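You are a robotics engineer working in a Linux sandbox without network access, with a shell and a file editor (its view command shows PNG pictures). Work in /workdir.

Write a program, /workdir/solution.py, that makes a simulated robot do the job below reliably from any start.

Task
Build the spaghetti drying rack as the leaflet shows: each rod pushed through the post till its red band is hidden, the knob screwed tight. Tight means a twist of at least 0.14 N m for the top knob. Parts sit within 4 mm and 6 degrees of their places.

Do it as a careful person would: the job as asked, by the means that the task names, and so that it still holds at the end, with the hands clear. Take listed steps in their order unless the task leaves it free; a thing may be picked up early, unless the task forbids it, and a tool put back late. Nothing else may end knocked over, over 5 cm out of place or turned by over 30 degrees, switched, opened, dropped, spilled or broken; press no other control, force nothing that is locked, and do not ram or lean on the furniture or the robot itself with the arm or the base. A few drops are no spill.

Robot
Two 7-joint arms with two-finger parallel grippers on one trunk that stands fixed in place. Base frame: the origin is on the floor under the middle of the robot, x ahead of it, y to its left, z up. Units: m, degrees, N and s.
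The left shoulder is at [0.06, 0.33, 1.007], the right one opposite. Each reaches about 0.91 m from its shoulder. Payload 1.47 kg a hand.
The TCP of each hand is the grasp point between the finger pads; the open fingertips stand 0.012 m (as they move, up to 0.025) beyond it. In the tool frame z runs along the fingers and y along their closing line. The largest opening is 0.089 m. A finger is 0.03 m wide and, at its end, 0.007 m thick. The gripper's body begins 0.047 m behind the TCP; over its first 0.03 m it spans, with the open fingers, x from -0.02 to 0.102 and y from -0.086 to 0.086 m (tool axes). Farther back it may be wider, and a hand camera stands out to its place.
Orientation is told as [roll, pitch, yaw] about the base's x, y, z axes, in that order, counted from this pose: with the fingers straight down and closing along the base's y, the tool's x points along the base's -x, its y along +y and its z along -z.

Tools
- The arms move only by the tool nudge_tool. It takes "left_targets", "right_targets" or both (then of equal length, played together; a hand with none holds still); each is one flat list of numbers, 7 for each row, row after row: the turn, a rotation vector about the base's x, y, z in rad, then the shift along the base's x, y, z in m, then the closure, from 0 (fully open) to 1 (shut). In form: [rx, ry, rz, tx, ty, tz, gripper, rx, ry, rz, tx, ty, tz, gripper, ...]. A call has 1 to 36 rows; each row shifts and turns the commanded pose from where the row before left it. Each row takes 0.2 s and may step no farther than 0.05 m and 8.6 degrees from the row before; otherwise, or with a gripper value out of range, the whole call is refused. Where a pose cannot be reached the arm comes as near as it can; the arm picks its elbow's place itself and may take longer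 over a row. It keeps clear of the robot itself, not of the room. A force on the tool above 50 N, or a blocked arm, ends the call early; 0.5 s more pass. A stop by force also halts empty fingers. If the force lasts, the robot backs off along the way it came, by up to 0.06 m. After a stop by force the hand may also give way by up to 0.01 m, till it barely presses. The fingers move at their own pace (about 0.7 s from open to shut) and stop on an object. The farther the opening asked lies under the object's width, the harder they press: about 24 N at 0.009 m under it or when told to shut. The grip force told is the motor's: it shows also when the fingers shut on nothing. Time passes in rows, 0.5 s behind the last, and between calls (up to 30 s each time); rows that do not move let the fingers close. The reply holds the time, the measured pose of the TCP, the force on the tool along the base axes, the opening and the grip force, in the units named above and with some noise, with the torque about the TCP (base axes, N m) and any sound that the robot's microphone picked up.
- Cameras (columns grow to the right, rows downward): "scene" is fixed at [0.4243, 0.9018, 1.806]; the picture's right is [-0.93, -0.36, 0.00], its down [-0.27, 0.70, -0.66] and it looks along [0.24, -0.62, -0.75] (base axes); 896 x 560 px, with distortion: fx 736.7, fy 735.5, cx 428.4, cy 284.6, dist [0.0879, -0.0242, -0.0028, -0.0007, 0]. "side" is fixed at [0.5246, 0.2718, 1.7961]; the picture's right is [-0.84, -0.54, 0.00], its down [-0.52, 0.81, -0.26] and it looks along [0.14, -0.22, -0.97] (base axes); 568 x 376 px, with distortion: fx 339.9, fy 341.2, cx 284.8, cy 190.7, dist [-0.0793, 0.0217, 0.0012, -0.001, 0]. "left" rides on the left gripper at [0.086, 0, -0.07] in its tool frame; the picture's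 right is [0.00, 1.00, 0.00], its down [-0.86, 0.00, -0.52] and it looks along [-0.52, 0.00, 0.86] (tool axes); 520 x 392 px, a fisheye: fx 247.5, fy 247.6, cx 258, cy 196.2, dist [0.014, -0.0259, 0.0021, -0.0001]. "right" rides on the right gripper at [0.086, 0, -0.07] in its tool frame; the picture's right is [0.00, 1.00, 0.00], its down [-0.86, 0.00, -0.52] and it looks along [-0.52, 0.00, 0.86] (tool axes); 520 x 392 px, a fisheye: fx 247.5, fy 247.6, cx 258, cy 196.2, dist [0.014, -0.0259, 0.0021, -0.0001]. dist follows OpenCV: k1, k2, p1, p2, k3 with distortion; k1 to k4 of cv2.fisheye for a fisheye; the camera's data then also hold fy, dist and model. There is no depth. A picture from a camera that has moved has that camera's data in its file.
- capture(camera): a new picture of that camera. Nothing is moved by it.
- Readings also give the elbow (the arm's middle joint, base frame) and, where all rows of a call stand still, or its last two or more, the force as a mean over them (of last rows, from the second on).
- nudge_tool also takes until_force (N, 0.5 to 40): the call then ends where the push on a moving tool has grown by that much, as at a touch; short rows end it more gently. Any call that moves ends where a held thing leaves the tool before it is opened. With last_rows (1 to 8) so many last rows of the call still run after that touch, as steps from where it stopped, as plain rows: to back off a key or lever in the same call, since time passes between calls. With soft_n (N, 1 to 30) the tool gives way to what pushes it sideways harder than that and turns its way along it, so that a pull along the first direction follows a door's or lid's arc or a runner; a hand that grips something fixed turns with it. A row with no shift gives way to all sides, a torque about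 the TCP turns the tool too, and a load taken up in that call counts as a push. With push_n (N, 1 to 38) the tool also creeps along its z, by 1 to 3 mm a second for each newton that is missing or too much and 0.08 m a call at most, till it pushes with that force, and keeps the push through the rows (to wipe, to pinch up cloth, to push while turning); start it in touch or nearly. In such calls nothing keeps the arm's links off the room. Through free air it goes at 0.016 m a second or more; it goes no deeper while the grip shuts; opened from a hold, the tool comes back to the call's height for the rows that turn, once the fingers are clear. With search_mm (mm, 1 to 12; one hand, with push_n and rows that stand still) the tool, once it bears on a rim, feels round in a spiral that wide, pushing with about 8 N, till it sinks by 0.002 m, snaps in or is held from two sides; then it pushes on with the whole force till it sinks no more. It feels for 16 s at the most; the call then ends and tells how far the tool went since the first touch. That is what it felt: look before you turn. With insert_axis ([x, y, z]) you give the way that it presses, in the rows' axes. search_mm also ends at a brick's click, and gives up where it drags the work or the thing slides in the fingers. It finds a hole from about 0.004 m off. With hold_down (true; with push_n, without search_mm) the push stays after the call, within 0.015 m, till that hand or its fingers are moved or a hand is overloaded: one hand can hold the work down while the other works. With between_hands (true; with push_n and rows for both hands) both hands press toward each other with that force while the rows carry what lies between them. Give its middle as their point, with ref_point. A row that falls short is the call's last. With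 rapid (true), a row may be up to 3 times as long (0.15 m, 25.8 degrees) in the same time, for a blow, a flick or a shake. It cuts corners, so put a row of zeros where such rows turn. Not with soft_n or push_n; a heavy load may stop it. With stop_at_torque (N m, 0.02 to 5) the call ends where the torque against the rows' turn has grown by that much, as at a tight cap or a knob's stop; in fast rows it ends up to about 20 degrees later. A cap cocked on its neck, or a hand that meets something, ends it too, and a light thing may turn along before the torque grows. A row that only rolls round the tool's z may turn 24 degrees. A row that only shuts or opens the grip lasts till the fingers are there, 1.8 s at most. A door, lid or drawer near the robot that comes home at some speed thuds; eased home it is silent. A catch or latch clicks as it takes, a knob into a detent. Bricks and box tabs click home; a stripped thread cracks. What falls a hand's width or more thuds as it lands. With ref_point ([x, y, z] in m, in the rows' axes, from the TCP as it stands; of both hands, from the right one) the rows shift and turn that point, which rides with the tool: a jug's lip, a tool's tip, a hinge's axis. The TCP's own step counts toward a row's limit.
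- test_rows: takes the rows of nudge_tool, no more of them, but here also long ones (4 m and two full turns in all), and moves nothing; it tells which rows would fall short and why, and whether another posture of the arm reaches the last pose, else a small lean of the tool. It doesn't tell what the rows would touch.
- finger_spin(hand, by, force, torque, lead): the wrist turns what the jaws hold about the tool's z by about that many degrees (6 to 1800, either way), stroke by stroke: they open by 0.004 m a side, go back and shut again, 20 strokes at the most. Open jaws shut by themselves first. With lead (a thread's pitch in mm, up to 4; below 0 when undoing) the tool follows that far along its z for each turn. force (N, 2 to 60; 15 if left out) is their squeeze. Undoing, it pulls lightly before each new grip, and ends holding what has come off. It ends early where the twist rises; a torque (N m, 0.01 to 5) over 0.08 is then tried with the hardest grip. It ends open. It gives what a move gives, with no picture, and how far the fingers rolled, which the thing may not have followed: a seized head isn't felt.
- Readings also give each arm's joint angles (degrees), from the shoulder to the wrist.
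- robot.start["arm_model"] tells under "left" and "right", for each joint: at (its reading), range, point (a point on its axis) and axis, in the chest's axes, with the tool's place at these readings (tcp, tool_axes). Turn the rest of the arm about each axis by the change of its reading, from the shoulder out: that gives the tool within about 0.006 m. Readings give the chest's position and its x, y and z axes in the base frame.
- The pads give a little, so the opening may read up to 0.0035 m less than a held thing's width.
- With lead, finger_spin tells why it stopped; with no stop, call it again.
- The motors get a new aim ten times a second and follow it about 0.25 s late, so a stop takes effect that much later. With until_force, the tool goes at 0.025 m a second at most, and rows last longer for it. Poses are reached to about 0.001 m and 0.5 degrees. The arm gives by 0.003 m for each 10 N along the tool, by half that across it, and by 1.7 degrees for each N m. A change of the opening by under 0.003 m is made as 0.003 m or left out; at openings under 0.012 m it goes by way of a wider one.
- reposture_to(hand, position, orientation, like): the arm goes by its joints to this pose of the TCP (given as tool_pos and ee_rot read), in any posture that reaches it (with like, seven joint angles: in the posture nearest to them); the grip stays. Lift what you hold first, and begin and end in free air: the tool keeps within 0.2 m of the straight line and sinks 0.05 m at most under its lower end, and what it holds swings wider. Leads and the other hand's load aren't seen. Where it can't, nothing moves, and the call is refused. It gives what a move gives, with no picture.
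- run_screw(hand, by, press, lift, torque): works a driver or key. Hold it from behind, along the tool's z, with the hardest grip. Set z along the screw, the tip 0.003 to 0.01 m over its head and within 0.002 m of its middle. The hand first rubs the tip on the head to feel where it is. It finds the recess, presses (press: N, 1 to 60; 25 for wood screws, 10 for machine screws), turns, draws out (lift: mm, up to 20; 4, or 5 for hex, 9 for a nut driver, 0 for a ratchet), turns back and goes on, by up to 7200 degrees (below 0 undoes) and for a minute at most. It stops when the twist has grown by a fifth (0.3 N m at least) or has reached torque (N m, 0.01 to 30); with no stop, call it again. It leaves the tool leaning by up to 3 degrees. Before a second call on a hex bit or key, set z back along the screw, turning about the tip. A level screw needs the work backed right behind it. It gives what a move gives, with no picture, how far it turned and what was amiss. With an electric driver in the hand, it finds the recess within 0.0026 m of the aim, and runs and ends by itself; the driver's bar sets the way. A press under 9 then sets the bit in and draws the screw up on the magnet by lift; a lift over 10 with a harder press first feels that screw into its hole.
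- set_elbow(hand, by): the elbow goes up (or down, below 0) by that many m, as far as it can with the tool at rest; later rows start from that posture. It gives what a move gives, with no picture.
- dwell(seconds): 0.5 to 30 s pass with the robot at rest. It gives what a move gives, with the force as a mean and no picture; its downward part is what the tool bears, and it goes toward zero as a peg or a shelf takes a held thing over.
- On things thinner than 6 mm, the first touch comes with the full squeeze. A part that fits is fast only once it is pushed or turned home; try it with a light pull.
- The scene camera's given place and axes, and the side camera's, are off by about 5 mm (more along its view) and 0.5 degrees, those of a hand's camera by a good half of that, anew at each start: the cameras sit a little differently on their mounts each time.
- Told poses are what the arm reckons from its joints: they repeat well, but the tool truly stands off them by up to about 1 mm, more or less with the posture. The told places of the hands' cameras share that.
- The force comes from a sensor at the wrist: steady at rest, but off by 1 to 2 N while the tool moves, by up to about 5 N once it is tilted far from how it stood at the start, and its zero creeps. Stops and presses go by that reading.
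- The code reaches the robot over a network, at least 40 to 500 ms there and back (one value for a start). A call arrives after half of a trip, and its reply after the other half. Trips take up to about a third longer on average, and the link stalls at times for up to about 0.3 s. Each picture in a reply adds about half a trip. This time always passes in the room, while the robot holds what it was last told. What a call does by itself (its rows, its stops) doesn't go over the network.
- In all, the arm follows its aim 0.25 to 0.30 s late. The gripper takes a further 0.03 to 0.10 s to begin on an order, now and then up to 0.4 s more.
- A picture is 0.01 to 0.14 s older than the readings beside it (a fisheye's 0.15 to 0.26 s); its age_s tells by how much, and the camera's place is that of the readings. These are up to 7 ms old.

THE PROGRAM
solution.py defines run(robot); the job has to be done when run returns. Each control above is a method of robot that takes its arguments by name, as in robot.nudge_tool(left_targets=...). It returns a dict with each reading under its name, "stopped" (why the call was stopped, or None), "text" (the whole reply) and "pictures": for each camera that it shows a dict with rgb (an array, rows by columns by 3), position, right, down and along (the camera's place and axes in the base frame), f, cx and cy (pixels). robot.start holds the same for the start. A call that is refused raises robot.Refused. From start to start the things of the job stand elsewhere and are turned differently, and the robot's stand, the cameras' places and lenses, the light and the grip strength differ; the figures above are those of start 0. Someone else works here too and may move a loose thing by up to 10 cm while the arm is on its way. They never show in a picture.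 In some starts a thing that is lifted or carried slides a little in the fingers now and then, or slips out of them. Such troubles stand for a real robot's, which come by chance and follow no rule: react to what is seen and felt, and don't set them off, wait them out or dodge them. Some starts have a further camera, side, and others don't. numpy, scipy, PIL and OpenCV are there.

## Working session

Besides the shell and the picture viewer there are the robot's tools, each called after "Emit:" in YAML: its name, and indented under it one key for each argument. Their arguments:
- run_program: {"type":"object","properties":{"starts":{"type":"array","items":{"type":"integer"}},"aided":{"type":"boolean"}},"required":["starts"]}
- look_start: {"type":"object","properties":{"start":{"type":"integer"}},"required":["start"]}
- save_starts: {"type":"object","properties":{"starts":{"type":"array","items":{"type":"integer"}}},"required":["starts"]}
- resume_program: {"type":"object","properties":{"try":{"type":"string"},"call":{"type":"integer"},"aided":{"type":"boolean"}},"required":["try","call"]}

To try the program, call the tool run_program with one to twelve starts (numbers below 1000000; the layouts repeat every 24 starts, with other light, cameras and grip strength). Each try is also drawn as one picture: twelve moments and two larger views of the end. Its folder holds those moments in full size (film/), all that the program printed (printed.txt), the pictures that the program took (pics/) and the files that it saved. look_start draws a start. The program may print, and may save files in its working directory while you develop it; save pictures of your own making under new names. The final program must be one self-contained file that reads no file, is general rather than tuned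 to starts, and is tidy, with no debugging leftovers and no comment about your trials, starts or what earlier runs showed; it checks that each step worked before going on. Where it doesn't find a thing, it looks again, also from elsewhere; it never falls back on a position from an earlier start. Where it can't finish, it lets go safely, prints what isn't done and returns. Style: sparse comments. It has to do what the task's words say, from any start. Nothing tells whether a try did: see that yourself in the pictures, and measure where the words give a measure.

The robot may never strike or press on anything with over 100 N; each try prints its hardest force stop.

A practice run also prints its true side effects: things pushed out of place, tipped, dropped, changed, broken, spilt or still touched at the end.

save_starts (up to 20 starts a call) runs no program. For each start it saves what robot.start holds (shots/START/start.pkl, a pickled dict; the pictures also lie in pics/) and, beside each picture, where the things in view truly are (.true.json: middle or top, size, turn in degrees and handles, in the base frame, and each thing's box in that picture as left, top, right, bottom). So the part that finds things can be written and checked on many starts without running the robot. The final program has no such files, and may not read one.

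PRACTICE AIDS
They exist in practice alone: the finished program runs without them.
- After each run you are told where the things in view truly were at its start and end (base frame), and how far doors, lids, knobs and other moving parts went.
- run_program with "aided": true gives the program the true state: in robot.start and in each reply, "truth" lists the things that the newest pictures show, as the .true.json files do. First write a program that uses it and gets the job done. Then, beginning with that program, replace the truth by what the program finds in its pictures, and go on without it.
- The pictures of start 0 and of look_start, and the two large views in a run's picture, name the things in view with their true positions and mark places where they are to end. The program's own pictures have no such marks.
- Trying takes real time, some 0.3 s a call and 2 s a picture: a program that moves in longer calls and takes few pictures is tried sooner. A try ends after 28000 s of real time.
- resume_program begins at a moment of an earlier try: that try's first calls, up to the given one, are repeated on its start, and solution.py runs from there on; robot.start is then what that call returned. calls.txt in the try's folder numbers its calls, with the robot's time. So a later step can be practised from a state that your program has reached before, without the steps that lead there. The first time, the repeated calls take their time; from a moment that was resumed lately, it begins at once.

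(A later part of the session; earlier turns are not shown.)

```bash
cd /workdir && cat src/f_work.py
```

```text
# ---------------------------------------------------------------- looking round, picking and placing

HOME = {LEFT: hand_at((0.47, 0.33, 1.07), -10, 42), RIGHT: hand_at((0.47, -0.30, 1.07), 10, 42)}
SIDES = (0, 55), (-55, 15), (55, 15), (-35, 50), (35, 50), (0, 10), (-70, 55), (70, 55)
ALOFT, BOARD_H = 1.27, 0.03
LATTICE = np.mgrid[-1:1:3j, -1:1:5j, -1:1:9j].reshape(3, -1).T
SWEEP = np.hypot(FOOT_L, FOOT_W) / 2
HELD, SLID = give((1.5, 1, 1.5), (0.7, 3, 0.7)), give((8, 2, 8), (2, 15, 2))


def other_hand(hand):
    return RIGHT if hand == LEFT else LEFT


def between(a, b):
    """Poses on the straight way from a to b."""
    step = step_between(a, b)
    n = int(max(norm(step[:3]) / 0.015, norm(step[3:]) / 0.08)) + 1
    return [stepped(a, step * i / n) for i in range(1, n + 1)]


def at_height(pose, z):
    return frame((*pose[:2, 3], max(z, pose[2, 3])), pose[:3, :3])


def resting_give(body):
    """How far a fit may move a loose part."""
    if isinstance(body.shape, Knob):
        return give(4, 0.1) if abs(body.axis[2]) > 0.7 else give(3, (8, 8, 0.1))
    if isinstance(body.shape, Post):
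        return give(3, (1, 2, 8))
    return give(3, (1, 2, 0.1)) if isinstance(body.shape, Rod) else give(3, (0.3, 1, 3))


class Workshop(Arms):
    """Knows where the parts are, and moves them without touching others."""

    def __init__(self, robot):
        super().__init__(robot)
        self.loose, self.built, self.lost, self.came_from = [], [], [], {}
        self.table, self.table_edge, self.bare, self.site = 0.0, 0.0, None, None

    @property
    def bodies(self):
        return self.built + self.loose

    def parts(self, kind):
        return [body for body in self.loose if isinstance(body.shape, kind)]

    def gaps(self, hand, pose, width=None, ignore=()):
        """The room that the hand and its load would have at that pose to each solid, the table first."""
        tools, other = {**self.tools(), hand: pose}, other_hand(hand)
        moving = placed(pose, gripper_solids(width or self.width(hand)) + [HAND_CAMERA])
        moving += solids_of([b for b in self.bodies if b.hand == hand], tools)
        fixed = [box((0.7, 0, self.table - 0.5), (1, 1, 0.5))]
        fixed += placed(tools[other], gripper_solids(self.width(other)) + [HAND_CAMERA])
        return gaps(moving, fixed + solids_of([b for b in self.bodies if b.hand != hand and b not in ignore], tools))

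    def clearance(self, hand, pose, width=None, ignore=()):
        return self.gaps(hand, pose, width, ignore).min()

    def fits(self, hand, pose, width, ignore=()):
        """Whether the hand is clear at that pose, also of the boards and whatever else lies on the table."""
        solids = placed(pose, gripper_solids(width)[:2] + [HAND_CAMERA])
        points = np.vstack([apply(at, LATTICE * half) for at, half in solids])
        low = points[(points[:, 2] < self.table + BOARD_H) & (points[:, 0] > self.table_edge + 0.012)]
        cells = np.clip(np.round((low - GRID[0, 0])[:, :2] / CELL).astype(int), 0, np.array(self.bare.shape) - 1)
        return self.bare[tuple(cells.T)].all() and self.clearance(hand, pose, width, ignore) > 0.0015

    def reaches(self, hand, *poses):
        return all(self.chains[hand].reaches(pose) for pose in poses)

    def routes(self, hand, start, goal):
        yield [goal]
        top, outward = max(start[2, 3], goal[2, 3]), np.sign(HOME[hand][1, 3]) * EY
        for z in (top, top + 0.04, top + 0.1, top + 0.2):
            over = [at_height(start, z), at_height(goal, z)]
            yield over + [goal]
            yield [shift(z=0.05) @ stepped(over[0], step_between(*over) / 3) @ turn(EY, -23), goal]
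            for aside in (frame(-0.12 * EX), frame(0.15 * outward - 0.05 * EX)):
                yield [over[0], aside @ stepped(over[0], step_between(*over) / 2), over[1], goal]
            for aside in (frame(0.07 * outward), frame(-0.07 * EX)):
                yield [aside @ start, aside @ over[0], over[1], goal]
                yield [over[0], aside @ over[1], aside @ goal, goal]
                yield [aside @ start, aside @ over[0], aside @ over[1], aside @ goal, goal]
        yield [at_height(start, top), HOME[hand], at_height(goal, top), goal]

    def is_free(self, hand, poses, room, floor=0.0):
        """Whether the hand keeps that much room on the straight ways through the poses, or what it has at the ends."""
        first, last = (self.gaps(hand, pose) for pose in (poses[0], poses[-1]))
        least = np.minimum(room + floor * (np.arange(len(first)) == 0), np.minimum(first, np.maximum(last, 0)) - 0.002)
        return all((self.gaps(hand, pose) >= least).all() for a, b in zip(poses, poses[1:]) for pose in between(a, b))

    def find_route(self, hand, goal):
        """The first route that is free and within the arm's reach."""
        start = self.aim[hand]
        routes = [[b for a, b in zip([start] + route, route) if norm(step_between(a, b)) > 1e-6] or [goal]
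                  for route in self.routes(hand, start, goal)]
        for room in (0.015, 0.006, 0.002):
            for i, route in enumerate(routes):
                if route and self.is_free(hand, [start] + route, room, floor=0.02):
                    if self.can_follow(hand, route):
                        return route
                    routes[i] = None
        raise Failed(f'no free way for the {hand} hand')

    def travel(self, hand, goal):
        """Goes to the goal, and by another route from where a joint comes to its end."""
        for retries in (2, 1, 0):
            route = self.find_route(hand, goal)
            try:
                return self.go(hand, *route)
            except Failed:
                if self.stopped or not retries:
                    raise

    def approach(self, hand, goal):
        """Takes an empty hand to the goal, by way of its lookout if the arm's posture calls for that."""
        if self.strained(hand):
            self.go_home(hand)
        try:
            self.travel(hand, goal)
        except Failed:
            self.go_home(hand)
            self.relax(hand)
            self.travel(hand, goal)

    def withdraw(self, hand):
        """Backs an empty hand away from what is between its fingers."""
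        now = self.aim[hand]
        ways = [now @ shift(z=-0.06), shift(z=0.06) @ now, shift(z=0.03) @ now @ shift(z=-0.05), shift(z=0.22) @ now]
        ways.sort(key=lambda way: -round(min(0.004, *(self.clearance(hand, p) for p in between(now, way))), 3))
        for way in ways:
            if self.clearance(hand, way) > 0.01 and self.is_free(hand, [now, way], 0) and self.can_follow(hand, [way]):
                self.feel(hand, (way - now)[:3, 3], 8, step=0.005)
                return

    def go_home(self, hand):
        """Takes the hand to its lookout, with the joints away from their ends."""
        roll = self.joints(hand)[6] * self.chains[hand].roll_sense
        unwound = self.aim[hand] @ turn(EZ, -0.8 * roll)
        if abs(roll) > 140 and min(self.clearance(hand, pose) for pose in between(self.aim[hand], unwound)) > 0.01:
            self.move(hand, unwound)
        try:
            self.travel(hand, HOME[hand])
        except Failed:
            return self.relax(hand)
        if self.strained(hand):
            self.relax(hand)

    def relax(self, hand):
        """Changes the arm's posture high above everything, since the hand swings wide on that way."""
        up = at_height(self.aim[hand], ALOFT)
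        if self.is_free(hand, [self.aim[hand], up], 0.008):
            self.move(hand, up)
        if self.tool(hand)[2, 3] > ALOFT - 0.05:
            self.repose(hand, at_height(HOME[hand], ALOFT))
        self.travel(hand, HOME[hand])

    def close_views(self, hand, point, count, depth=0.14, sides=SIDES):
        """Pictures of a point from several sides (heading, tilt), as far as the hand gets there."""
        views = []
        for heading, tilt in sides:
            pose = hand_at(point, heading, tilt, depth)
            room = self.gaps(hand, pose)
            if len(views) < count and room.min() > 0.02 and room[0] > 0.04 and self.reaches(hand, pose):
                try:
                    self.travel(hand, pose)
                    views.append(self.look(hand))
                except Failed:
                    continue
        return views

    def find_loose(self, views, shapes):
        """Adds the rods that lie about and those of the parts named that are not known yet."""
        shapes = [shape for shape in shapes if not self.parts(type(shape))]
        hand_views = [view for view in views if view.camera in HANDS][::-1]
        self.loose += find_rods(hand_views, self.table, self.built, self.parts(Rod))
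        self.loose += find_bars(views, self.table, [s for s in shapes if not isinstance(s, Knob)], self.bodies)
        knob = any(isinstance(s, Knob) for s in shapes) and find_knob(views, self.table, self.bodies)
        self.loose += [knob] if knob else []

    def lose(self, body):
        """Forgets a part that is not where it was thought, and notes where to look for it."""
        self.lost.append(apply(body.world(self.tools()), (0, 0, body.shape.middle)))
        self.loose.remove(body)

    def calibrate(self):
        """Finds the parts, and from them how the hands' cameras sit on their mounts; gives the pictures."""
        self.mounts.update({camera: np.zeros(6) for camera in self.mounts})
        for hand in (RIGHT, LEFT):
            if not self.repose(hand, HOME[hand]):
                self.go_home(hand)
        views, scene = [self.look(hand) for hand in HANDS], self.look('scene')
        self.table, self.loose = part_level(views + [scene]) - FOOT_H, []
        self.find_loose(views, [LowerFoot(), UpperFoot(), Post()])
        for hand in HANDS:
            near = [b.middle for b in self.loose if isinstance(b.shape, Rod) == (hand == RIGHT)]
            if not near:
                raise Failed('the parts are not in sight')
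            views += self.close_views(hand, np.minimum(np.mean(near, 0), (0.68, 1, 1)), 3)
            self.go_home(hand)
        for reach in (10, 4):
            fit(views, self.loose, [3 * resting_give(b) for b in self.loose], reach=reach, calibrate=HANDS)
        self.loose = []
        self.find_loose(views, [LowerFoot(), UpperFoot(), Post(), Knob()])
        if not self.loose:
            raise Failed('the parts are not in sight')
        fit(views, self.loose, [resting_give(b) for b in self.loose], reach=3, calibrate=HANDS)
        self.loose = [body for body in self.loose if body.score > 0.42]
        return views, scene

    def first_look(self):
        """Finds the parts, the table's height and where it is bare."""
        for least in (0.78, 0.72, 0.0):
            views, scene = self.calibrate()
            bars = self.parts((LowerFoot, UpperFoot, Post))
            if sum(body.score for body in bars) >= 3 * least:
                break
        self.table = min((b.middle[2] - b.shape.rests for b in bars), default=self.table)
        for reach in (15, 5):
            fit([scene], self.loose, [give(0.1, 0.01)] * len(self.loose), reach=reach, calibrate=('scene',))
        self.bare = bare_table(views + [scene], self.table)
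        for body in self.loose:
            if body.middle[2] - body.shape.rests < self.table + 0.004:
                self.bare |= footprint(body, 0.014)
        self.table_edge = GRID[(self.bare[:, abs(GRID[0, :, 1]) < 0.4].mean(1) > 0.5).argmax(), 0, 0]

    def room(self, ignore=()):
        """For each cell, the distance to the nearest thing on the table, and to the table's front edge."""
        inset = GRID[..., 0] - self.table_edge
        free = self.bare | (inset < 0.012)
        for body in self.bodies:
            if body.hand is None and body not in ignore:
                free = free & ~footprint(body, 0.003)
        return cv2.distanceTransform(free.astype(np.uint8), cv2.DIST_L2, 5) * CELL, inset

    def spots(self, body, radius, near, offsets=((0, 0, 0),)):
        """Places, the nearest first, at which the table is free that far round each of the offsets."""
        room, inset = self.room([body])
        free = (room > radius) & (inset > 0.0)
        if self.built:
            free &= norm((GRID - self.built[0].at)[..., :2], axis=-1) > SWEEP + radius
        fits = inset > 0.045
        for offset in offsets:
            fits &= np.roll(free, -np.round(np.divide(offset[:2], CELL)).astype(int), (0, 1))
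        points = GRID[::6, ::6][fits[::6, ::6]] + self.table * EZ
        return sorted(points, key=lambda point: norm(point[:2] - near[:2]))

    def refit(self, views, body):
        """Corrects a loose part's pose from close pictures; the last one has to show it."""
        fit(views, [body], [resting_give(body)], self.bodies, reach=5)
        fit(views[-1:], [body], [give(0.3, 0.1)], self.bodies, reach=1.5)
        if body.score < 0.6:
            self.lose(body)
            raise Failed(f'the {body.shape.name} is not where it was')

    def check_hold(self, body, views=None):
        """Measures how the part sits in the fingers, which may have changed."""
        views = views or [self.look(body.hand)]
        if self.width(body.hand) < 0.006:
            raise Failed(f'the {body.shape.name} slipped out')
        slid, others = Body(body.shape, body.pose, body.hand), [b for b in self.bodies if b is not body]
        fit(views, [body], [HELD], others, reach=3)
        fit(views, [slid], [SLID], others, reach=12)
        slide(views, slid, along(body.shape.axis, 0.01 if isinstance(body.shape, Knob) else 0.06), others)
        fit(views, [slid], [SLID], others)
        if slid.score > body.score + 0.06:
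            body.pose, body.score = slid.pose, slid.score
        if body.score < 0.45:
            raise Failed(f'the {body.shape.name} does not sit well in the fingers')

    def can_take(self, hand, body, grasp, opening):
        poses = [shift(z=height) @ body.pose @ grasp for height in (0, 0.03, 0.07)]
        above = solids_of([b for b in self.loose if b is not body], self.tools())
        buried = gaps(placed(shift(z=0.014) @ body.pose, body.shape.solids), above).min() < -0.002
        clear = not buried and all(self.fits(hand, pose, opening, [body]) for pose in poses)
        return clear and self.reaches(hand, poses[0], poses[-1])

    def reach_down(self, hand, body, grasp, opening):
        """Lowers the open fingers round a loose part; False if they meet something on the way."""
        self.approach(hand, shift(z=0.075) @ body.pose @ grasp)
        self.grip(hand, opening)
        views = [self.look(hand)]
        self.refit(views, body)
        self.go(hand, shift(z=0.035) @ body.pose @ grasp)
        self.refit(views + [self.look(hand)], body)
        goal = body.pose @ grasp
        self.go(hand, shift(z=0.03) @ goal, speed=0.05)
        for _ in range(2):
            self.feel(hand, (0, 0, (goal - self.aim[hand])[2, 3]), 4)
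            if self.tool(hand)[2, 3] < goal[2, 3] + 0.004:
                return True
        self.go(hand, shift(z=0.06) @ goal, speed=0.1)
        return False

    def take(self, hand, body, grasps, opening):
        """Picks a loose part up by the first of the grasps (tool poses in its frame) that the fingers get to."""
        if not any(self.reach_down(hand, body, grasp, opening) for grasp in grasps):
            self.lose(body)
            raise Failed(f'the fingers met something above the {body.shape.name}')
        if not body.shape.grips[0] < self.grip(hand) < body.shape.grips[1]:
            self.grip(hand, opening)
            self.lose(body)
            raise Failed(f'the fingers missed the {body.shape.name}')
        self.came_from[hand] = body.pose, opening
        body.pose, body.hand = inv(self.tool(hand)) @ body.pose, hand
        self.go(hand, shift(z=0.04) @ self.aim[hand], speed=0.1)
        self.check_hold(body)

    def let_go(self, body):
        hand = body.hand
        body.pose, body.hand = body.world(self.tools()), None
        self.grip(hand, self.came_from.pop(hand)[1])

    def put(self, body, place):
        """Sets a held part down and takes the hand away."""
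        hand = body.hand
        self.travel(hand, shift(z=0.04) @ place @ inv(body.pose))
        self.check_hold(body)
        self.go(hand, shift(z=0.008) @ place @ inv(body.pose), speed=0.08)
        self.feel(hand, (0, 0, -0.014), 3, step=0.002)
        if self.width(hand) < 0.006:
            raise Failed(f'the {body.shape.name} slipped out')
        self.let_go(body)
        self.go(hand, shift(z=0.07) @ self.aim[hand], speed=0.12)
        body.pose = frame((*body.at[:2], place[2, 3]), place[:3, :3])

    def can_put(self, hand, body, pose, opening):
        return self.fits(hand, pose, opening, [body]) and self.reaches(hand, pose, shift(z=0.07) @ pose)

    def carry(self, body, options, first=LEFT):
        """Moves a loose part by the first of the options (grasp, opening, places) that a hand can manage."""
        for grasp, opening, places in options:
            for hand in (first, other_hand(first)):
                if self.can_take(hand, body, grasp, opening):
                    for place in places:
                        if self.can_put(hand, body, place @ grasp, opening):
                            self.make_way(hand)
                            self.take(hand, body, [grasp], opening)
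                            self.put(body, place)
                            return hand
        self.draw_near(body)
        raise Failed(f'the {body.shape.name} lay out of reach')

    def draw_near(self, body):
        """Hooks the open fingers behind a part and draws it towards the robot."""
        half = FOOT_W / 2 if body.shape.axis is EX else body.shape.rests
        for hand in sorted(HANDS, key=lambda h: norm(body.middle - self.chains[h].shoulder)):
            radial = unit((body.middle - self.chains[hand].shoulder) * (1, 1, 0))
            across = unit(np.cross(EZ, body.axis))
            across *= np.sign(across @ radial)
            for tilt in (30, 42, 55):
                behind = half + 0.008 + 0.016 * np.tan(np.radians(tilt))
                corner = body.middle + behind * across - (body.shape.rests - 0.012) * EZ * (body.shape.rests > 0.012)
                hook = hand_at(corner, azimuth(across), tilt, tip_reach(OPEN)) @ shift(x=0.015)
                if (self.clearance(hand, hook, OPEN, ignore=[body]) > 0.002
                        and self.reaches(hand, hook, shift(z=0.05) @ hook)):
                    self.make_way(hand)
                    self.grip(hand, OPEN)
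                    self.travel(hand, shift(z=0.05) @ hook)
                    self.refit([self.look(hand)], body)
                    if not self.feel(hand, (0, 0, -0.05), 4):
                        self.feel(hand, -0.11 * across, 8, step=0.005)
                        self.go(hand, frame(0.01 * across) @ self.aim[hand], speed=0.05)
                    return self.go(hand, shift(z=0.06) @ self.aim[hand], speed=0.1)

    def make_way(self, hand):
        self.rest(other_hand(hand))

    def rest(self, hand):
        if norm(step_between(self.aim[hand], HOME[hand])) > 0.01 or self.closure[hand]:
            self.free_hand(hand)

    def free_hand(self, hand):
        """Puts back what the hand holds, or lets go of the rack, and takes the hand to its lookout."""
        self.aim[hand] = self.tool(hand)
        for body in [b for b in self.loose if b.hand == hand]:
            if self.width(hand) > 0.006:
                self.put_back(body)
            self.lose(body)
        if self.closure[hand] == 1:
            self.grip(hand, max(self.width(hand) + 0.022 * (self.width(hand) > 0.015), 0.02))
        if self.table and self.clearance(hand, self.aim[hand]) < 0.02:
            self.withdraw(hand)
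        self.go_home(hand)
        self.grip(hand, OPEN)

    def put_back(self, body):
        hand = body.hand
        try:
            if self.clearance(hand, self.aim[hand]) < 0.02:
                self.go(hand, shift(z=0.035) @ self.aim[hand], speed=0.08)
            self.travel(hand, shift(z=0.04) @ self.came_from[hand][0] @ inv(body.pose))
        except Failed:
            self.aim[hand] = self.tool(hand)
        self.feel(hand, (0, 0, self.table - self.aim[hand][2, 3]), 3, step=0.005)
        self.let_go(body)
```

```bash
cd /workdir && sed -n 1,400p src/g_job.py
```

```text
# ---------------------------------------------------------------- the job

BUILD_YAW, ROD_HEADING, POST_LAG, KNOB_GRIP, TIGHT = 45, 80, 8, 0.04, 0.14
ROD_GRASPS = (0.07, 58), (0.056, 60), (0.045, 62), (0.09, 58), (0.1, 45)
TIPPING, FOOT_HEADING = (-27, 63), 50
ABOVE = (0, 25), (-45, 22), (45, 22), (-20, 12), (20, 35), (-80, 25)
RING = (0, 0), (0, 0), (1, 0), (-1, 0), (0, 1), (0, -1), (1, 1), (-1, -1), (1, -1), (-1, 1)
SEATED_POST, STANDING_FOOT = give(2, (1, 1, 3)), give((3, 3, 0.3), (0.1, 0.1, 3))


def facing(place, held, heading):
    """The tool pose that brings a round part to its place with the camera towards heading."""
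    tool = place @ inv(held)
    return turn(place[:3, 2], heading - azimuth(tool[:3, 0]), place[:3, 3]) @ tool


def foot_grasps(foot, offsets=(0.045, 0.07, 0.09)):
    grasps = [(turn(EZ, flip) @ hand_at((-offset, 0, FOOT_H - 0.002), 0, tilt), offset * 400 + tilt)
              for offset in offsets for tilt in (0, 25, 45) for flip in (0, 180)]
    grasps.sort(key=lambda g: g[1] + 0.05 * abs(azimuth((foot.pose @ g[0])[:3, 0])))
    return [grasp for grasp, _ in grasps]


def knob_hold(middle, heading, tilt):
    return hand_at(middle, heading, tilt, 0.0184) @ shift(x=0.003)


def axis_grasp(body, height, sense, tilt, depth):
    """A grasp across a lying round part, in the part's frame."""
    point = apply(body.pose, (0, 0, height))
    slope = np.degrees(np.arcsin(sense * body.axis[2]))
    return inv(body.pose) @ hand_at(point, azimuth(sense * body.axis), tilt + slope, depth)


def corner_depth(tilt, under):
    """The depth of a tilted grasp at which the fingers' lowest corner is that far under the point taken."""
    return 0.025 + (0.015 * np.sin(np.radians(tilt)) - under) / np.cos(np.radians(tilt))


class Job(Workshop):
    def __init__(self, robot):
        super().__init__(robot)
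        self.base = self.post = self.knob = None
        self.tight, self.checks_due, self.lift = False, 0, 0.0
        self.mishaps = Failed, robot.Refused, ValueError

    def part(self, kind):
        if not self.parts(kind):
            raise Failed(f'the {kind.name} is not in sight')
        return self.parts(kind)[0]

    def add(self, body):
        if body in self.loose:
            self.loose.remove(body)
        self.built.append(body)
        return body

    def fit_rack(self, views, reach=3):
        """Follows the feet and the post, which has some play in them; one that shows badly goes with the other."""
        before = {body: body.pose for body in (self.base, self.post) if body}
        fit(views, list(before), [STANDING_FOOT, SEATED_POST][:len(before)], self.bodies, reach)
        best = best_of(before)
        for body, pose in before.items():
            if body.score < 0.4:
                body.pose = frame(best.at - before[best][:3, 3]) @ pose if best.score >= 0.4 else pose
        if best.score < 0.4:
            raise Failed('the rack is not where it was')
        if self.post:
            play = wrap(azimuth(self.post.pose[:3, 0]) - azimuth(self.base.axis), 90)
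            if self.post.shape.filled == RODS or abs(play) > 7:
                self.post.pose = self.post.pose @ turn(EZ, -play)

    def post_top(self):
        return apply(self.post.pose, POST_H * EZ)

    def choose_site(self):
        """A place where the feet can turn and both hands reach the post."""
        room, inset = self.room([b for b in self.loose if isinstance(b.shape, (LowerFoot, Knob))])
        distance = norm((GRID - self.chains[LEFT].shoulder)[..., :2], axis=-1)
        cost = (0.5 * distance + 10 * np.maximum(SWEEP + 0.008 - room, 0) + np.maximum(SWEEP + 0.03 - room, 0)
                + 3 * np.maximum(0.11 - inset, 0) + 8 * np.maximum(distance - 0.605, 0) + (inset < 0.06))
        offset, tilt = ROD_GRASPS[0]
        for i in np.argsort(cost[::2, ::2], axis=None)[:400:4]:
            site = GRID[::2, ::2].reshape(-1, 3)[i] + self.table * EZ
            top = site + (FOOT_H + POST_H) * EZ
            threading = hand_at(top - offset * bearing(ROD_HEADING), ROD_HEADING, tilt)
            if self.reaches(LEFT, hand_at(top + 0.07 * EZ, 0)) and self.reaches(RIGHT, threading):
                self.site = site
                return
        raise Failed('there is no room to build the rack')

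    def handy(self, point):
        """Whether the left arm gets to a point past the finished rack."""
        way, rack = ((p - self.chains[LEFT].shoulder)[:2] for p in (point, self.base.at if self.base else self.site))
        return norm(np.clip(rack @ way / (way @ way), 0, 1) * way - rack) > SWEEP + 0.06

    def tipping_place(self, knob):
        """A spot and a heading at which the left hand can tip the knob by a quarter turn."""
        for heading in (0, -40, -80):
            spots = self.spots(knob, 0.04, self.chains[LEFT].shoulder, (0 * EX, 0.1 * bearing(heading)))
            for spot in spots[:30:3]:
                poses = [knob_hold(spot + 0.0185 * EZ + 0.01 * EX, heading, tilt) for tilt in TIPPING]
                if all(self.can_put(LEFT, knob, pose, 0.06) for pose in poses):
                    return [(spot, heading)]
        return []

    def knob_moves(self, knob):
        """Ways to pick the knob up and set it down, those that leave it nearest to ready first."""
        lies, moves, bench = abs(knob.axis[2]) < 0.7, [], self.tipping_place(knob)
        headings = sorted(wrap(azimuth(knob.axis) + np.arange(0, 360, 90)), key=abs) if lies else (0, -35, 35, -70, 70)
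        spots = [spot for spot in self.spots(knob, 0.03, self.chains[LEFT].shoulder) if self.handy(spot)]
        spots = [spot for spot in spots[:40:2] if self.can_put(LEFT, knob, hand_at(spot + KNOB_GRIP * EZ, 0), 0.056)]
        for heading in headings:
            slope = np.degrees(np.arctan2(knob.axis @ bearing(heading), -knob.axis[2]))
            by_ends = abs(knob.axis @ bearing(heading + 90)) > 0.7
            for tip in (0,) if by_ends else (wrap(180 - slope), 90, -90, 0):
                for tilt in (tilt for tilt in (0, *TIPPING, 30, 50) if -31 < tilt + tip < 68):
                    rise = 0 if by_ends else round(-np.cos(np.radians(slope + tip)))
                    grasp = inv(knob.pose) @ knob_hold(knob.middle, heading, tilt)
                    ready = [(spot, end) for spot in spots[:6] for end in (0, -40, 40)] if rise == 1 else []
                    halfway = [(spot, end + way) for spot, end in bench for way in ((90, -90) if by_ends else (0,))]
                    for rank, ends in ((2, ready), (rise, halfway * bool(rise < 1 or tip))):
                        places = [knob_hold(spot + 0.0185 * EZ, end, tilt + tip) @ inv(grasp) for spot, end in ends]
                        moves += [(-rank, abs(heading) + abs(tip) / 2, (grasp, 0.06, places))] if places else []
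        return [move for *_, move in sorted(moves, key=lambda move: move[:2])]

    def knob_grasp(self, knob):
        grasps = [inv(knob.pose) @ hand_at(knob.at + KNOB_GRIP * EZ, heading) for heading in (0, -40, 40, -80, 80)]
        return next((grasp for grasp in grasps if self.can_take(LEFT, knob, grasp, 0.056)), None)

    def ready_knob(self):
        """Stands the knob upright where the left hand can take it once the rods are in."""
        for _ in range(6):
            knob = self.part(Knob)
            hand = LEFT if knob.middle[1] > 0 else RIGHT
            self.make_way(hand)
            if self.strained(hand):
                self.go_home(hand)
            views = self.close_views(hand, knob.middle, 2, depth=0.1)
            seen = knob_at(views, knob.middle, [b for b in self.bodies if b is not knob]) if views else knob
            if seen.score < 0.55:
                self.lose(knob)
                raise Failed('the knob is not where it was')
            knob.pose = seen.pose
            if abs(knob.axis[2]) > 0.7:
                knob.pose = frame(knob.middle) @ turn(EX, 0 if knob.axis[2] > 0 else 180) @ shift(z=-KNOB_H / 2)
            if knob.axis[2] > 0.7 and (self.post or self.handy(knob.at)) and self.knob_grasp(knob) is not None:
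                return knob
            self.carry(knob, self.knob_moves(knob), hand)
        raise Failed('the knob does not stand upright')

    def bring(self, body, grasps, opening, hand, wanted):
        """Lays a long part down at a place where wanted() finds a grasp on it for that hand."""
        near, places = np.array([0.66, 1.2 * HOME[hand][1, 3]]), []
        for yaw in (0, 30, -30, 60, -60, 90, -90):
            level = turn(np.cross(body.axis, EZ), -np.degrees(np.arcsin(body.axis[2])))
            for spot in self.spots(body, 0.04, near, along(bearing(yaw), 0.12, 0.03))[:3]:
                for way in (0,) if isinstance(body.shape, Post) else (0, 180):
                    rot = (turn(EZ, yaw + way - azimuth(body.axis)) @ level @ body.pose)[:3, :3]
                    place = frame(spot + body.shape.rests * EZ, rot) @ shift(z=-body.shape.middle)
                    places.append((norm(spot[:2] - near) + abs(yaw) / 400, place))
        places.sort(key=lambda entry: entry[0])
        places = list(islice((place for _, place in places if wanted(Body(body.shape, place)) is not None), 12))
        self.carry(body, [(grasp, opening, places) for grasp in grasps], hand)

    def lay_lower_foot(self):
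        if self.site is None:
            self.choose_site()
        if any(knob.axis[2] < 0.7 or not self.handy(knob.at) for knob in self.parts(Knob)):
            self.ready_knob()
        foot = self.part(LowerFoot)
        options = []
        for grasp in foot_grasps(foot):
            places = [upright(self.site, BUILD_YAW + flip) for flip in (0, 180)]
            options.append((grasp, 0.066, sorted(places, key=lambda p: abs(azimuth((p @ grasp)[:3, 0])))))
        hand = self.carry(foot, options)
        fit([self.look(hand)], [foot], [give((4, 4, 1), (0.1, 0.1, 4))], self.bodies, reach=5)
        if foot.score < 0.6:
            self.lose(foot)
            raise Failed('the lower foot does not lie where it should')
        self.base = self.add(foot)

    def lower_in(self, body, seat, depth, point, views):
        """Lowers a held part by depth into the seat that seat() gives."""
        hand = body.hand
        for offset in RING:
            self.go(hand, shift(z=depth + 0.005) @ seat() @ inv(body.pose), speed=0.06)
            pictures = views()
            self.check_hold(body, pictures)
            self.fit_rack(pictures, reach=2)
            goal = seat() @ shift(*np.multiply(offset, 0.0009)) @ inv(body.pose)
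            self.go(hand, shift(z=depth + 0.003) @ goal, speed=0.04)
            self.home_in(hand, shift(z=depth + 0.003) @ goal, apply(body.pose, point), within=0.0003, free=-EZ)
            self.feel(hand, (0, 0, -depth - 0.008), 6, step=0.002)
            if self.width(hand) < 0.006:
                raise Failed(f'the {body.shape.name} slipped out')
            if body.world(self.tools())[2, 3] - seat()[2, 3] < 0.35 * depth:
                return
            self.go(hand, shift(z=0.006) @ self.tool(hand), speed=0.04)
        raise Failed(f'the {body.shape.name} does not go in')

    def upper_foot_grasp(self, foot):
        return next((g for g in foot_grasps(foot, (0.045, 0.065)) if self.can_take(LEFT, foot, g, 0.062)), None)

    def cross_upper_foot(self):
        foot = self.part(UpperFoot)
        grasp = self.upper_foot_grasp(foot)
        if grasp is None:
            return self.bring(foot, foot_grasps(foot), 0.062, LEFT, self.upper_foot_grasp)
        self.make_way(LEFT)
        self.take(LEFT, foot, [grasp], 0.062)
        flip = min((90, -90), key=lambda a: abs(azimuth((self.base.pose @ turn(EZ, a) @ grasp)[:3, 0])))

        def seat():
            return self.base.pose @ turn(EZ, flip)

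        self.travel(LEFT, shift(z=0.05) @ seat() @ inv(foot.pose))
        self.fit_rack([self.look(LEFT)], reach=5)
        self.lower_in(foot, seat, FOOT_H / 2, (0, 0, 0), lambda: [self.look(LEFT)])
        self.let_go(foot)
        self.go(LEFT, shift(z=0.08) @ self.aim[LEFT], speed=0.12)
        self.loose.remove(foot)
        if not self.see_cross([self.look(LEFT)]):
            self.lost.append(foot.middle)
            raise Failed('the feet are not joined')

    def see_cross(self, views):
        cross = Body(Cross(), self.base.pose)
        fit(views, [cross], [STANDING_FOOT], reach=3)
        if cross.score > 0.72:
            self.base, self.built = cross, [cross]
        return self.base is cross

    def turn_cross(self, degrees):
        """Turns the joined feet on the table by the upper one."""
        grasps = [self.base.pose @ turn(EZ, a) @ hand_at((-0.05, 0, FOOT_H - 0.002), 0) for a in (90, -90)]
        start = min(grasps, key=lambda g: abs(wrap(azimuth(g[:3, 0]) + degrees / 2 + 20)))
        self.make_way(LEFT)
        self.grip(LEFT, 0.066)
        self.travel(LEFT, shift(z=0.05) @ start)
        self.feel(LEFT, (0, 0, -0.05), 4)
        self.grip(LEFT)
        turns = [turn(EZ, a, self.base.at) for a in np.linspace(0, degrees, int(abs(degrees) / 4) + 2)[1:]]
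        self.play(LEFT, [t @ start for t in turns + turns[-1:] * 2])
        self.base.pose = turns[-1] @ self.base.pose
        self.grip(LEFT, 0.066)
        self.go(LEFT, shift(z=0.08) @ self.aim[LEFT], speed=0.12)
        self.fit_rack([self.look(LEFT)], reach=8)

    def post_grasp(self, post):
        grasps = [axis_grasp(post, height, 1, 0, 0.01) for height in (0.12, 0.1, 0.08) if abs(azimuth(post.axis)) < 100]
        return next((grasp for grasp in grasps if self.can_take(LEFT, post, grasp, 0.056)), None)

    def stand_post(self):
        post = self.part(Post)
        grasp = self.post_grasp(post)
        if grasp is None:
            grasps = [axis_grasp(post, 0.14 - sense * offset, sense, tilt, 0.012)
                      for offset in (0, 0.06) for tilt in (0, 25, 45) for sense in (1, -1)]
            return self.bring(post, grasps, 0.056, LEFT, self.post_grasp)
        need = wrap(BUILD_YAW - 90 - azimuth((self.base.pose @ grasp)[:3, 2]), 180)
        if abs(need) > 22:
            return self.turn_cross(need)
        self.make_way(LEFT)
        self.take(LEFT, post, [grasp], 0.056)
        flip = min((0, 180), key=lambda a: abs(azimuth((self.base.pose @ turn(EZ, a) @ grasp)[:3, 2]) + 45))

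        def seat():
            return self.base.pose @ shift(z=FOOT_H) @ turn(EZ, flip)

        self.travel(LEFT, shift(z=0.065) @ seat() @ inv(post.pose))
        self.travel(RIGHT, hand_at(self.base.at + 0.075 * EZ - 0.14 * bearing(50), 50, 68))
        self.fit_rack([self.look(hand) for hand in HANDS], reach=5)
        self.lower_in(post, seat, TENON_H, (0, 0, -TENON_H), lambda: [self.look(hand) for hand in HANDS])
        self.let_go(post)
        self.grip(LEFT, 0.07)
        self.withdraw(LEFT)
        self.loose.remove(post)
        seen = self.see_post([self.look(hand) for hand in HANDS])
        if not seen:
            self.loose.append(post)
            raise Failed('the post does not stand in the feet')
        for hand in (RIGHT, LEFT):
            self.go_home(hand)

    def see_post(self, views):
        seat = self.base.pose @ shift(z=FOOT_H)
        post = Body(Post(seated=True), seat)
        fit(views, [post], [give((1, 1, 3), (1.5, 1.5, 3))], [self.base], reach=5)
        if post.score > 0.55 and angle(post.axis, EZ) < 4 and norm(post.at - seat[:3, 3]) < 0.004:
            self.post = self.add(post)
        return self.post is post

    def over_post(self, heading, height):
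        return hand_at(self.post_top() + height * EZ, heading)

    def grip_height(self):
        """Where to take the post, from its top: deep, but above the rods that lie across the fingers."""
        return -0.012 if self.post.shape.filled < RODS - 2 else -0.004

    def hold_post(self, heading):
        """Takes the post by its top, with the camera towards heading."""
        self.grip(LEFT, 0.06)
        if norm(self.aim[LEFT][:3, 3] - self.post_top()) > 0.025:
            self.approach(LEFT, self.over_post(heading, 0.05))
            self.fit_rack([self.look(LEFT)], reach=5)
        self.go(LEFT, self.over_post(heading, self.grip_height()), speed=0.08)
        self.fit_rack([self.look(LEFT)])
        self.go(LEFT, self.over_post(heading, self.grip_height()), speed=0.05)
        if not Post.grips[0] < self.grip(LEFT) < Post.grips[1]:
            raise Failed('the fingers missed the post')

    def spin_rack(self, degrees, lift=0.0):
        """Turns the hand that holds the post, rising by lift to ease the feet; gives how far the rack followed."""
        top, start, yaw = self.post_top(), self.aim[LEFT], azimuth(self.base.axis)
        shares = np.linspace(0, 1, int(abs(degrees) / 3) + 2)
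        poses = [shift(z=lift * (0.3 + 0.7 * s)) @ turn(EZ, degrees * s, top) @ start for s in shares]
        if not self.play(LEFT, poses + [poses[-1]] + [turn(EZ, degrees, top) @ start] * (3 if lift else 1)):
            raise Failed('the rack does not turn')
        views, tries = [self.look(LEFT)], []
        for a in degrees - np.sign(degrees) * np.arange(-2, abs(degrees) + 3, 3):
            tries.append([Body(self.base.shape, turn(EZ, a, self.base.at) @ self.base.pose),
                          Body(self.post.shape, turn(EZ, a, top) @ self.post.pose)])
            fit(views, tries[-1], [STANDING_FOOT, SEATED_POST], reach=4)
        base, post = max(tries, key=lambda pair: pair[0].score + pair[1].score)
        posts = [Body(post.shape, post.pose @ turn(EZ, play)) for play in (0, -4, 4)]
        for post in posts:
            fit(views, [post], [SEATED_POST], [base], reach=4)
        self.base.pose, self.post.pose = base.pose, best_of(posts).pose
        self.fit_rack(views)
        return wrap(azimuth(self.base.axis) - yaw)

    def turn_rack(self, line):
        """Turns the rack until the direction line() lies along the rods' heading, and keeps hold of it."""
        for _ in range(10):
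            need = wrap(ROD_HEADING - azimuth(line()), 180)
            swing = wrap(azimuth(self.aim[LEFT][:3, 0]) - ROD_HEADING)
            too_deep = self.aim[LEFT][2, 3] < self.post_top()[2] + self.grip_height() - 0.005
            if self.closure[LEFT] < 1 or abs(swing + need) > 20 or too_deep:
                need += np.sign(need) * POST_LAG * (abs(need) > 5)
                swing = np.clip(-1.3 * need, -60, 36)
                self.hold_post(ROD_HEADING + swing)
            if abs(need) <= 5:
                return
            degrees = np.clip(need, -20 - swing, 20 - swing)
            if abs(self.spin_rack(degrees, self.lift)) < abs(degrees) / 2 - POST_LAG:
                self.lift = 0.005
        raise Failed('the rack does not turn')

    def hole(self, k):
        pose = self.post.pose @ hole_frame(k)
        return pose if pose[:3, 2] @ bearing(ROD_HEADING) > 0 else pose @ turn(EY, 180)

    def rod_grasps(self, rod):
        """Grasps from behind by which the right hand can take a loose rod and push it into the next hole."""
        if rod.axis @ bearing(20) < 0:
            rod.pose = rod.pose @ turn(EY, 180)
        hole, under = self.hole(self.post.shape.filled), np.clip(rod.at[2] - self.table - 0.0025, 0.003, 0.008)
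        for offset, tilt in ROD_GRASPS:
            grasp = axis_grasp(rod, -offset, 1, tilt, corner_depth(tilt, under))
            if (self.can_take(RIGHT, rod, grasp, 0.02) and self.reaches(RIGHT, hole @ grasp)
                    and self.clearance(RIGHT, hole @ grasp, 0.02) > 0.002):
                yield grasp

    def rod_grasp(self, rod):
        return next(self.rod_grasps(rod), None)

    def push_rod(self):
        k, rods = self.post.shape.filled, self.parts(Rod)
        if not rods:
            raise Failed('no loose rod is in sight')
        self.turn_rack(lambda: self.hole(k)[:3, 2])
        for rod in sorted(rods, key=lambda rod: -rod.at[1]):
            if self.rod_grasp(rod) is not None:
                self.take(RIGHT, rod, self.rod_grasps(rod), 0.02)
                return self.thread_rod(rod)
        rod = max(rods, key=lambda rod: rod.at[2] - 0.05 * rod.at[0])
        grasps = [axis_grasp(rod, -sense * offset, sense, tilt, corner_depth(tilt, 0.0035))
                  for offset in (0, 0.05, 0.1) for tilt in (0, 30, 50) for sense in (1, -1)]
        self.bring(rod, grasps, 0.02, RIGHT, self.rod_grasp)

    def sight_rod(self, rod, reach):
        view = self.look(RIGHT)
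        self.check_hold(rod, [view])
        self.fit_rack([view], reach)

    def thread_rod(self, rod):
        """Brings a held rod's tip into the lowest empty hole, and slides it on from there."""
        k, entry = self.post.shape.filled, ROD_L / 2 + POST_R

        def short_by(distance, offset=(0, 0)):
            return self.hole(k) @ shift(*np.multiply(offset, 0.002), -distance) @ inv(rod.pose)

        self.travel(RIGHT, short_by(entry + 0.03))
        self.sight_rod(rod, 4)
        for offset in RING[:6]:
            self.go(RIGHT, short_by(entry + 0.006), speed=0.06)
            self.sight_rod(rod, 2)
```

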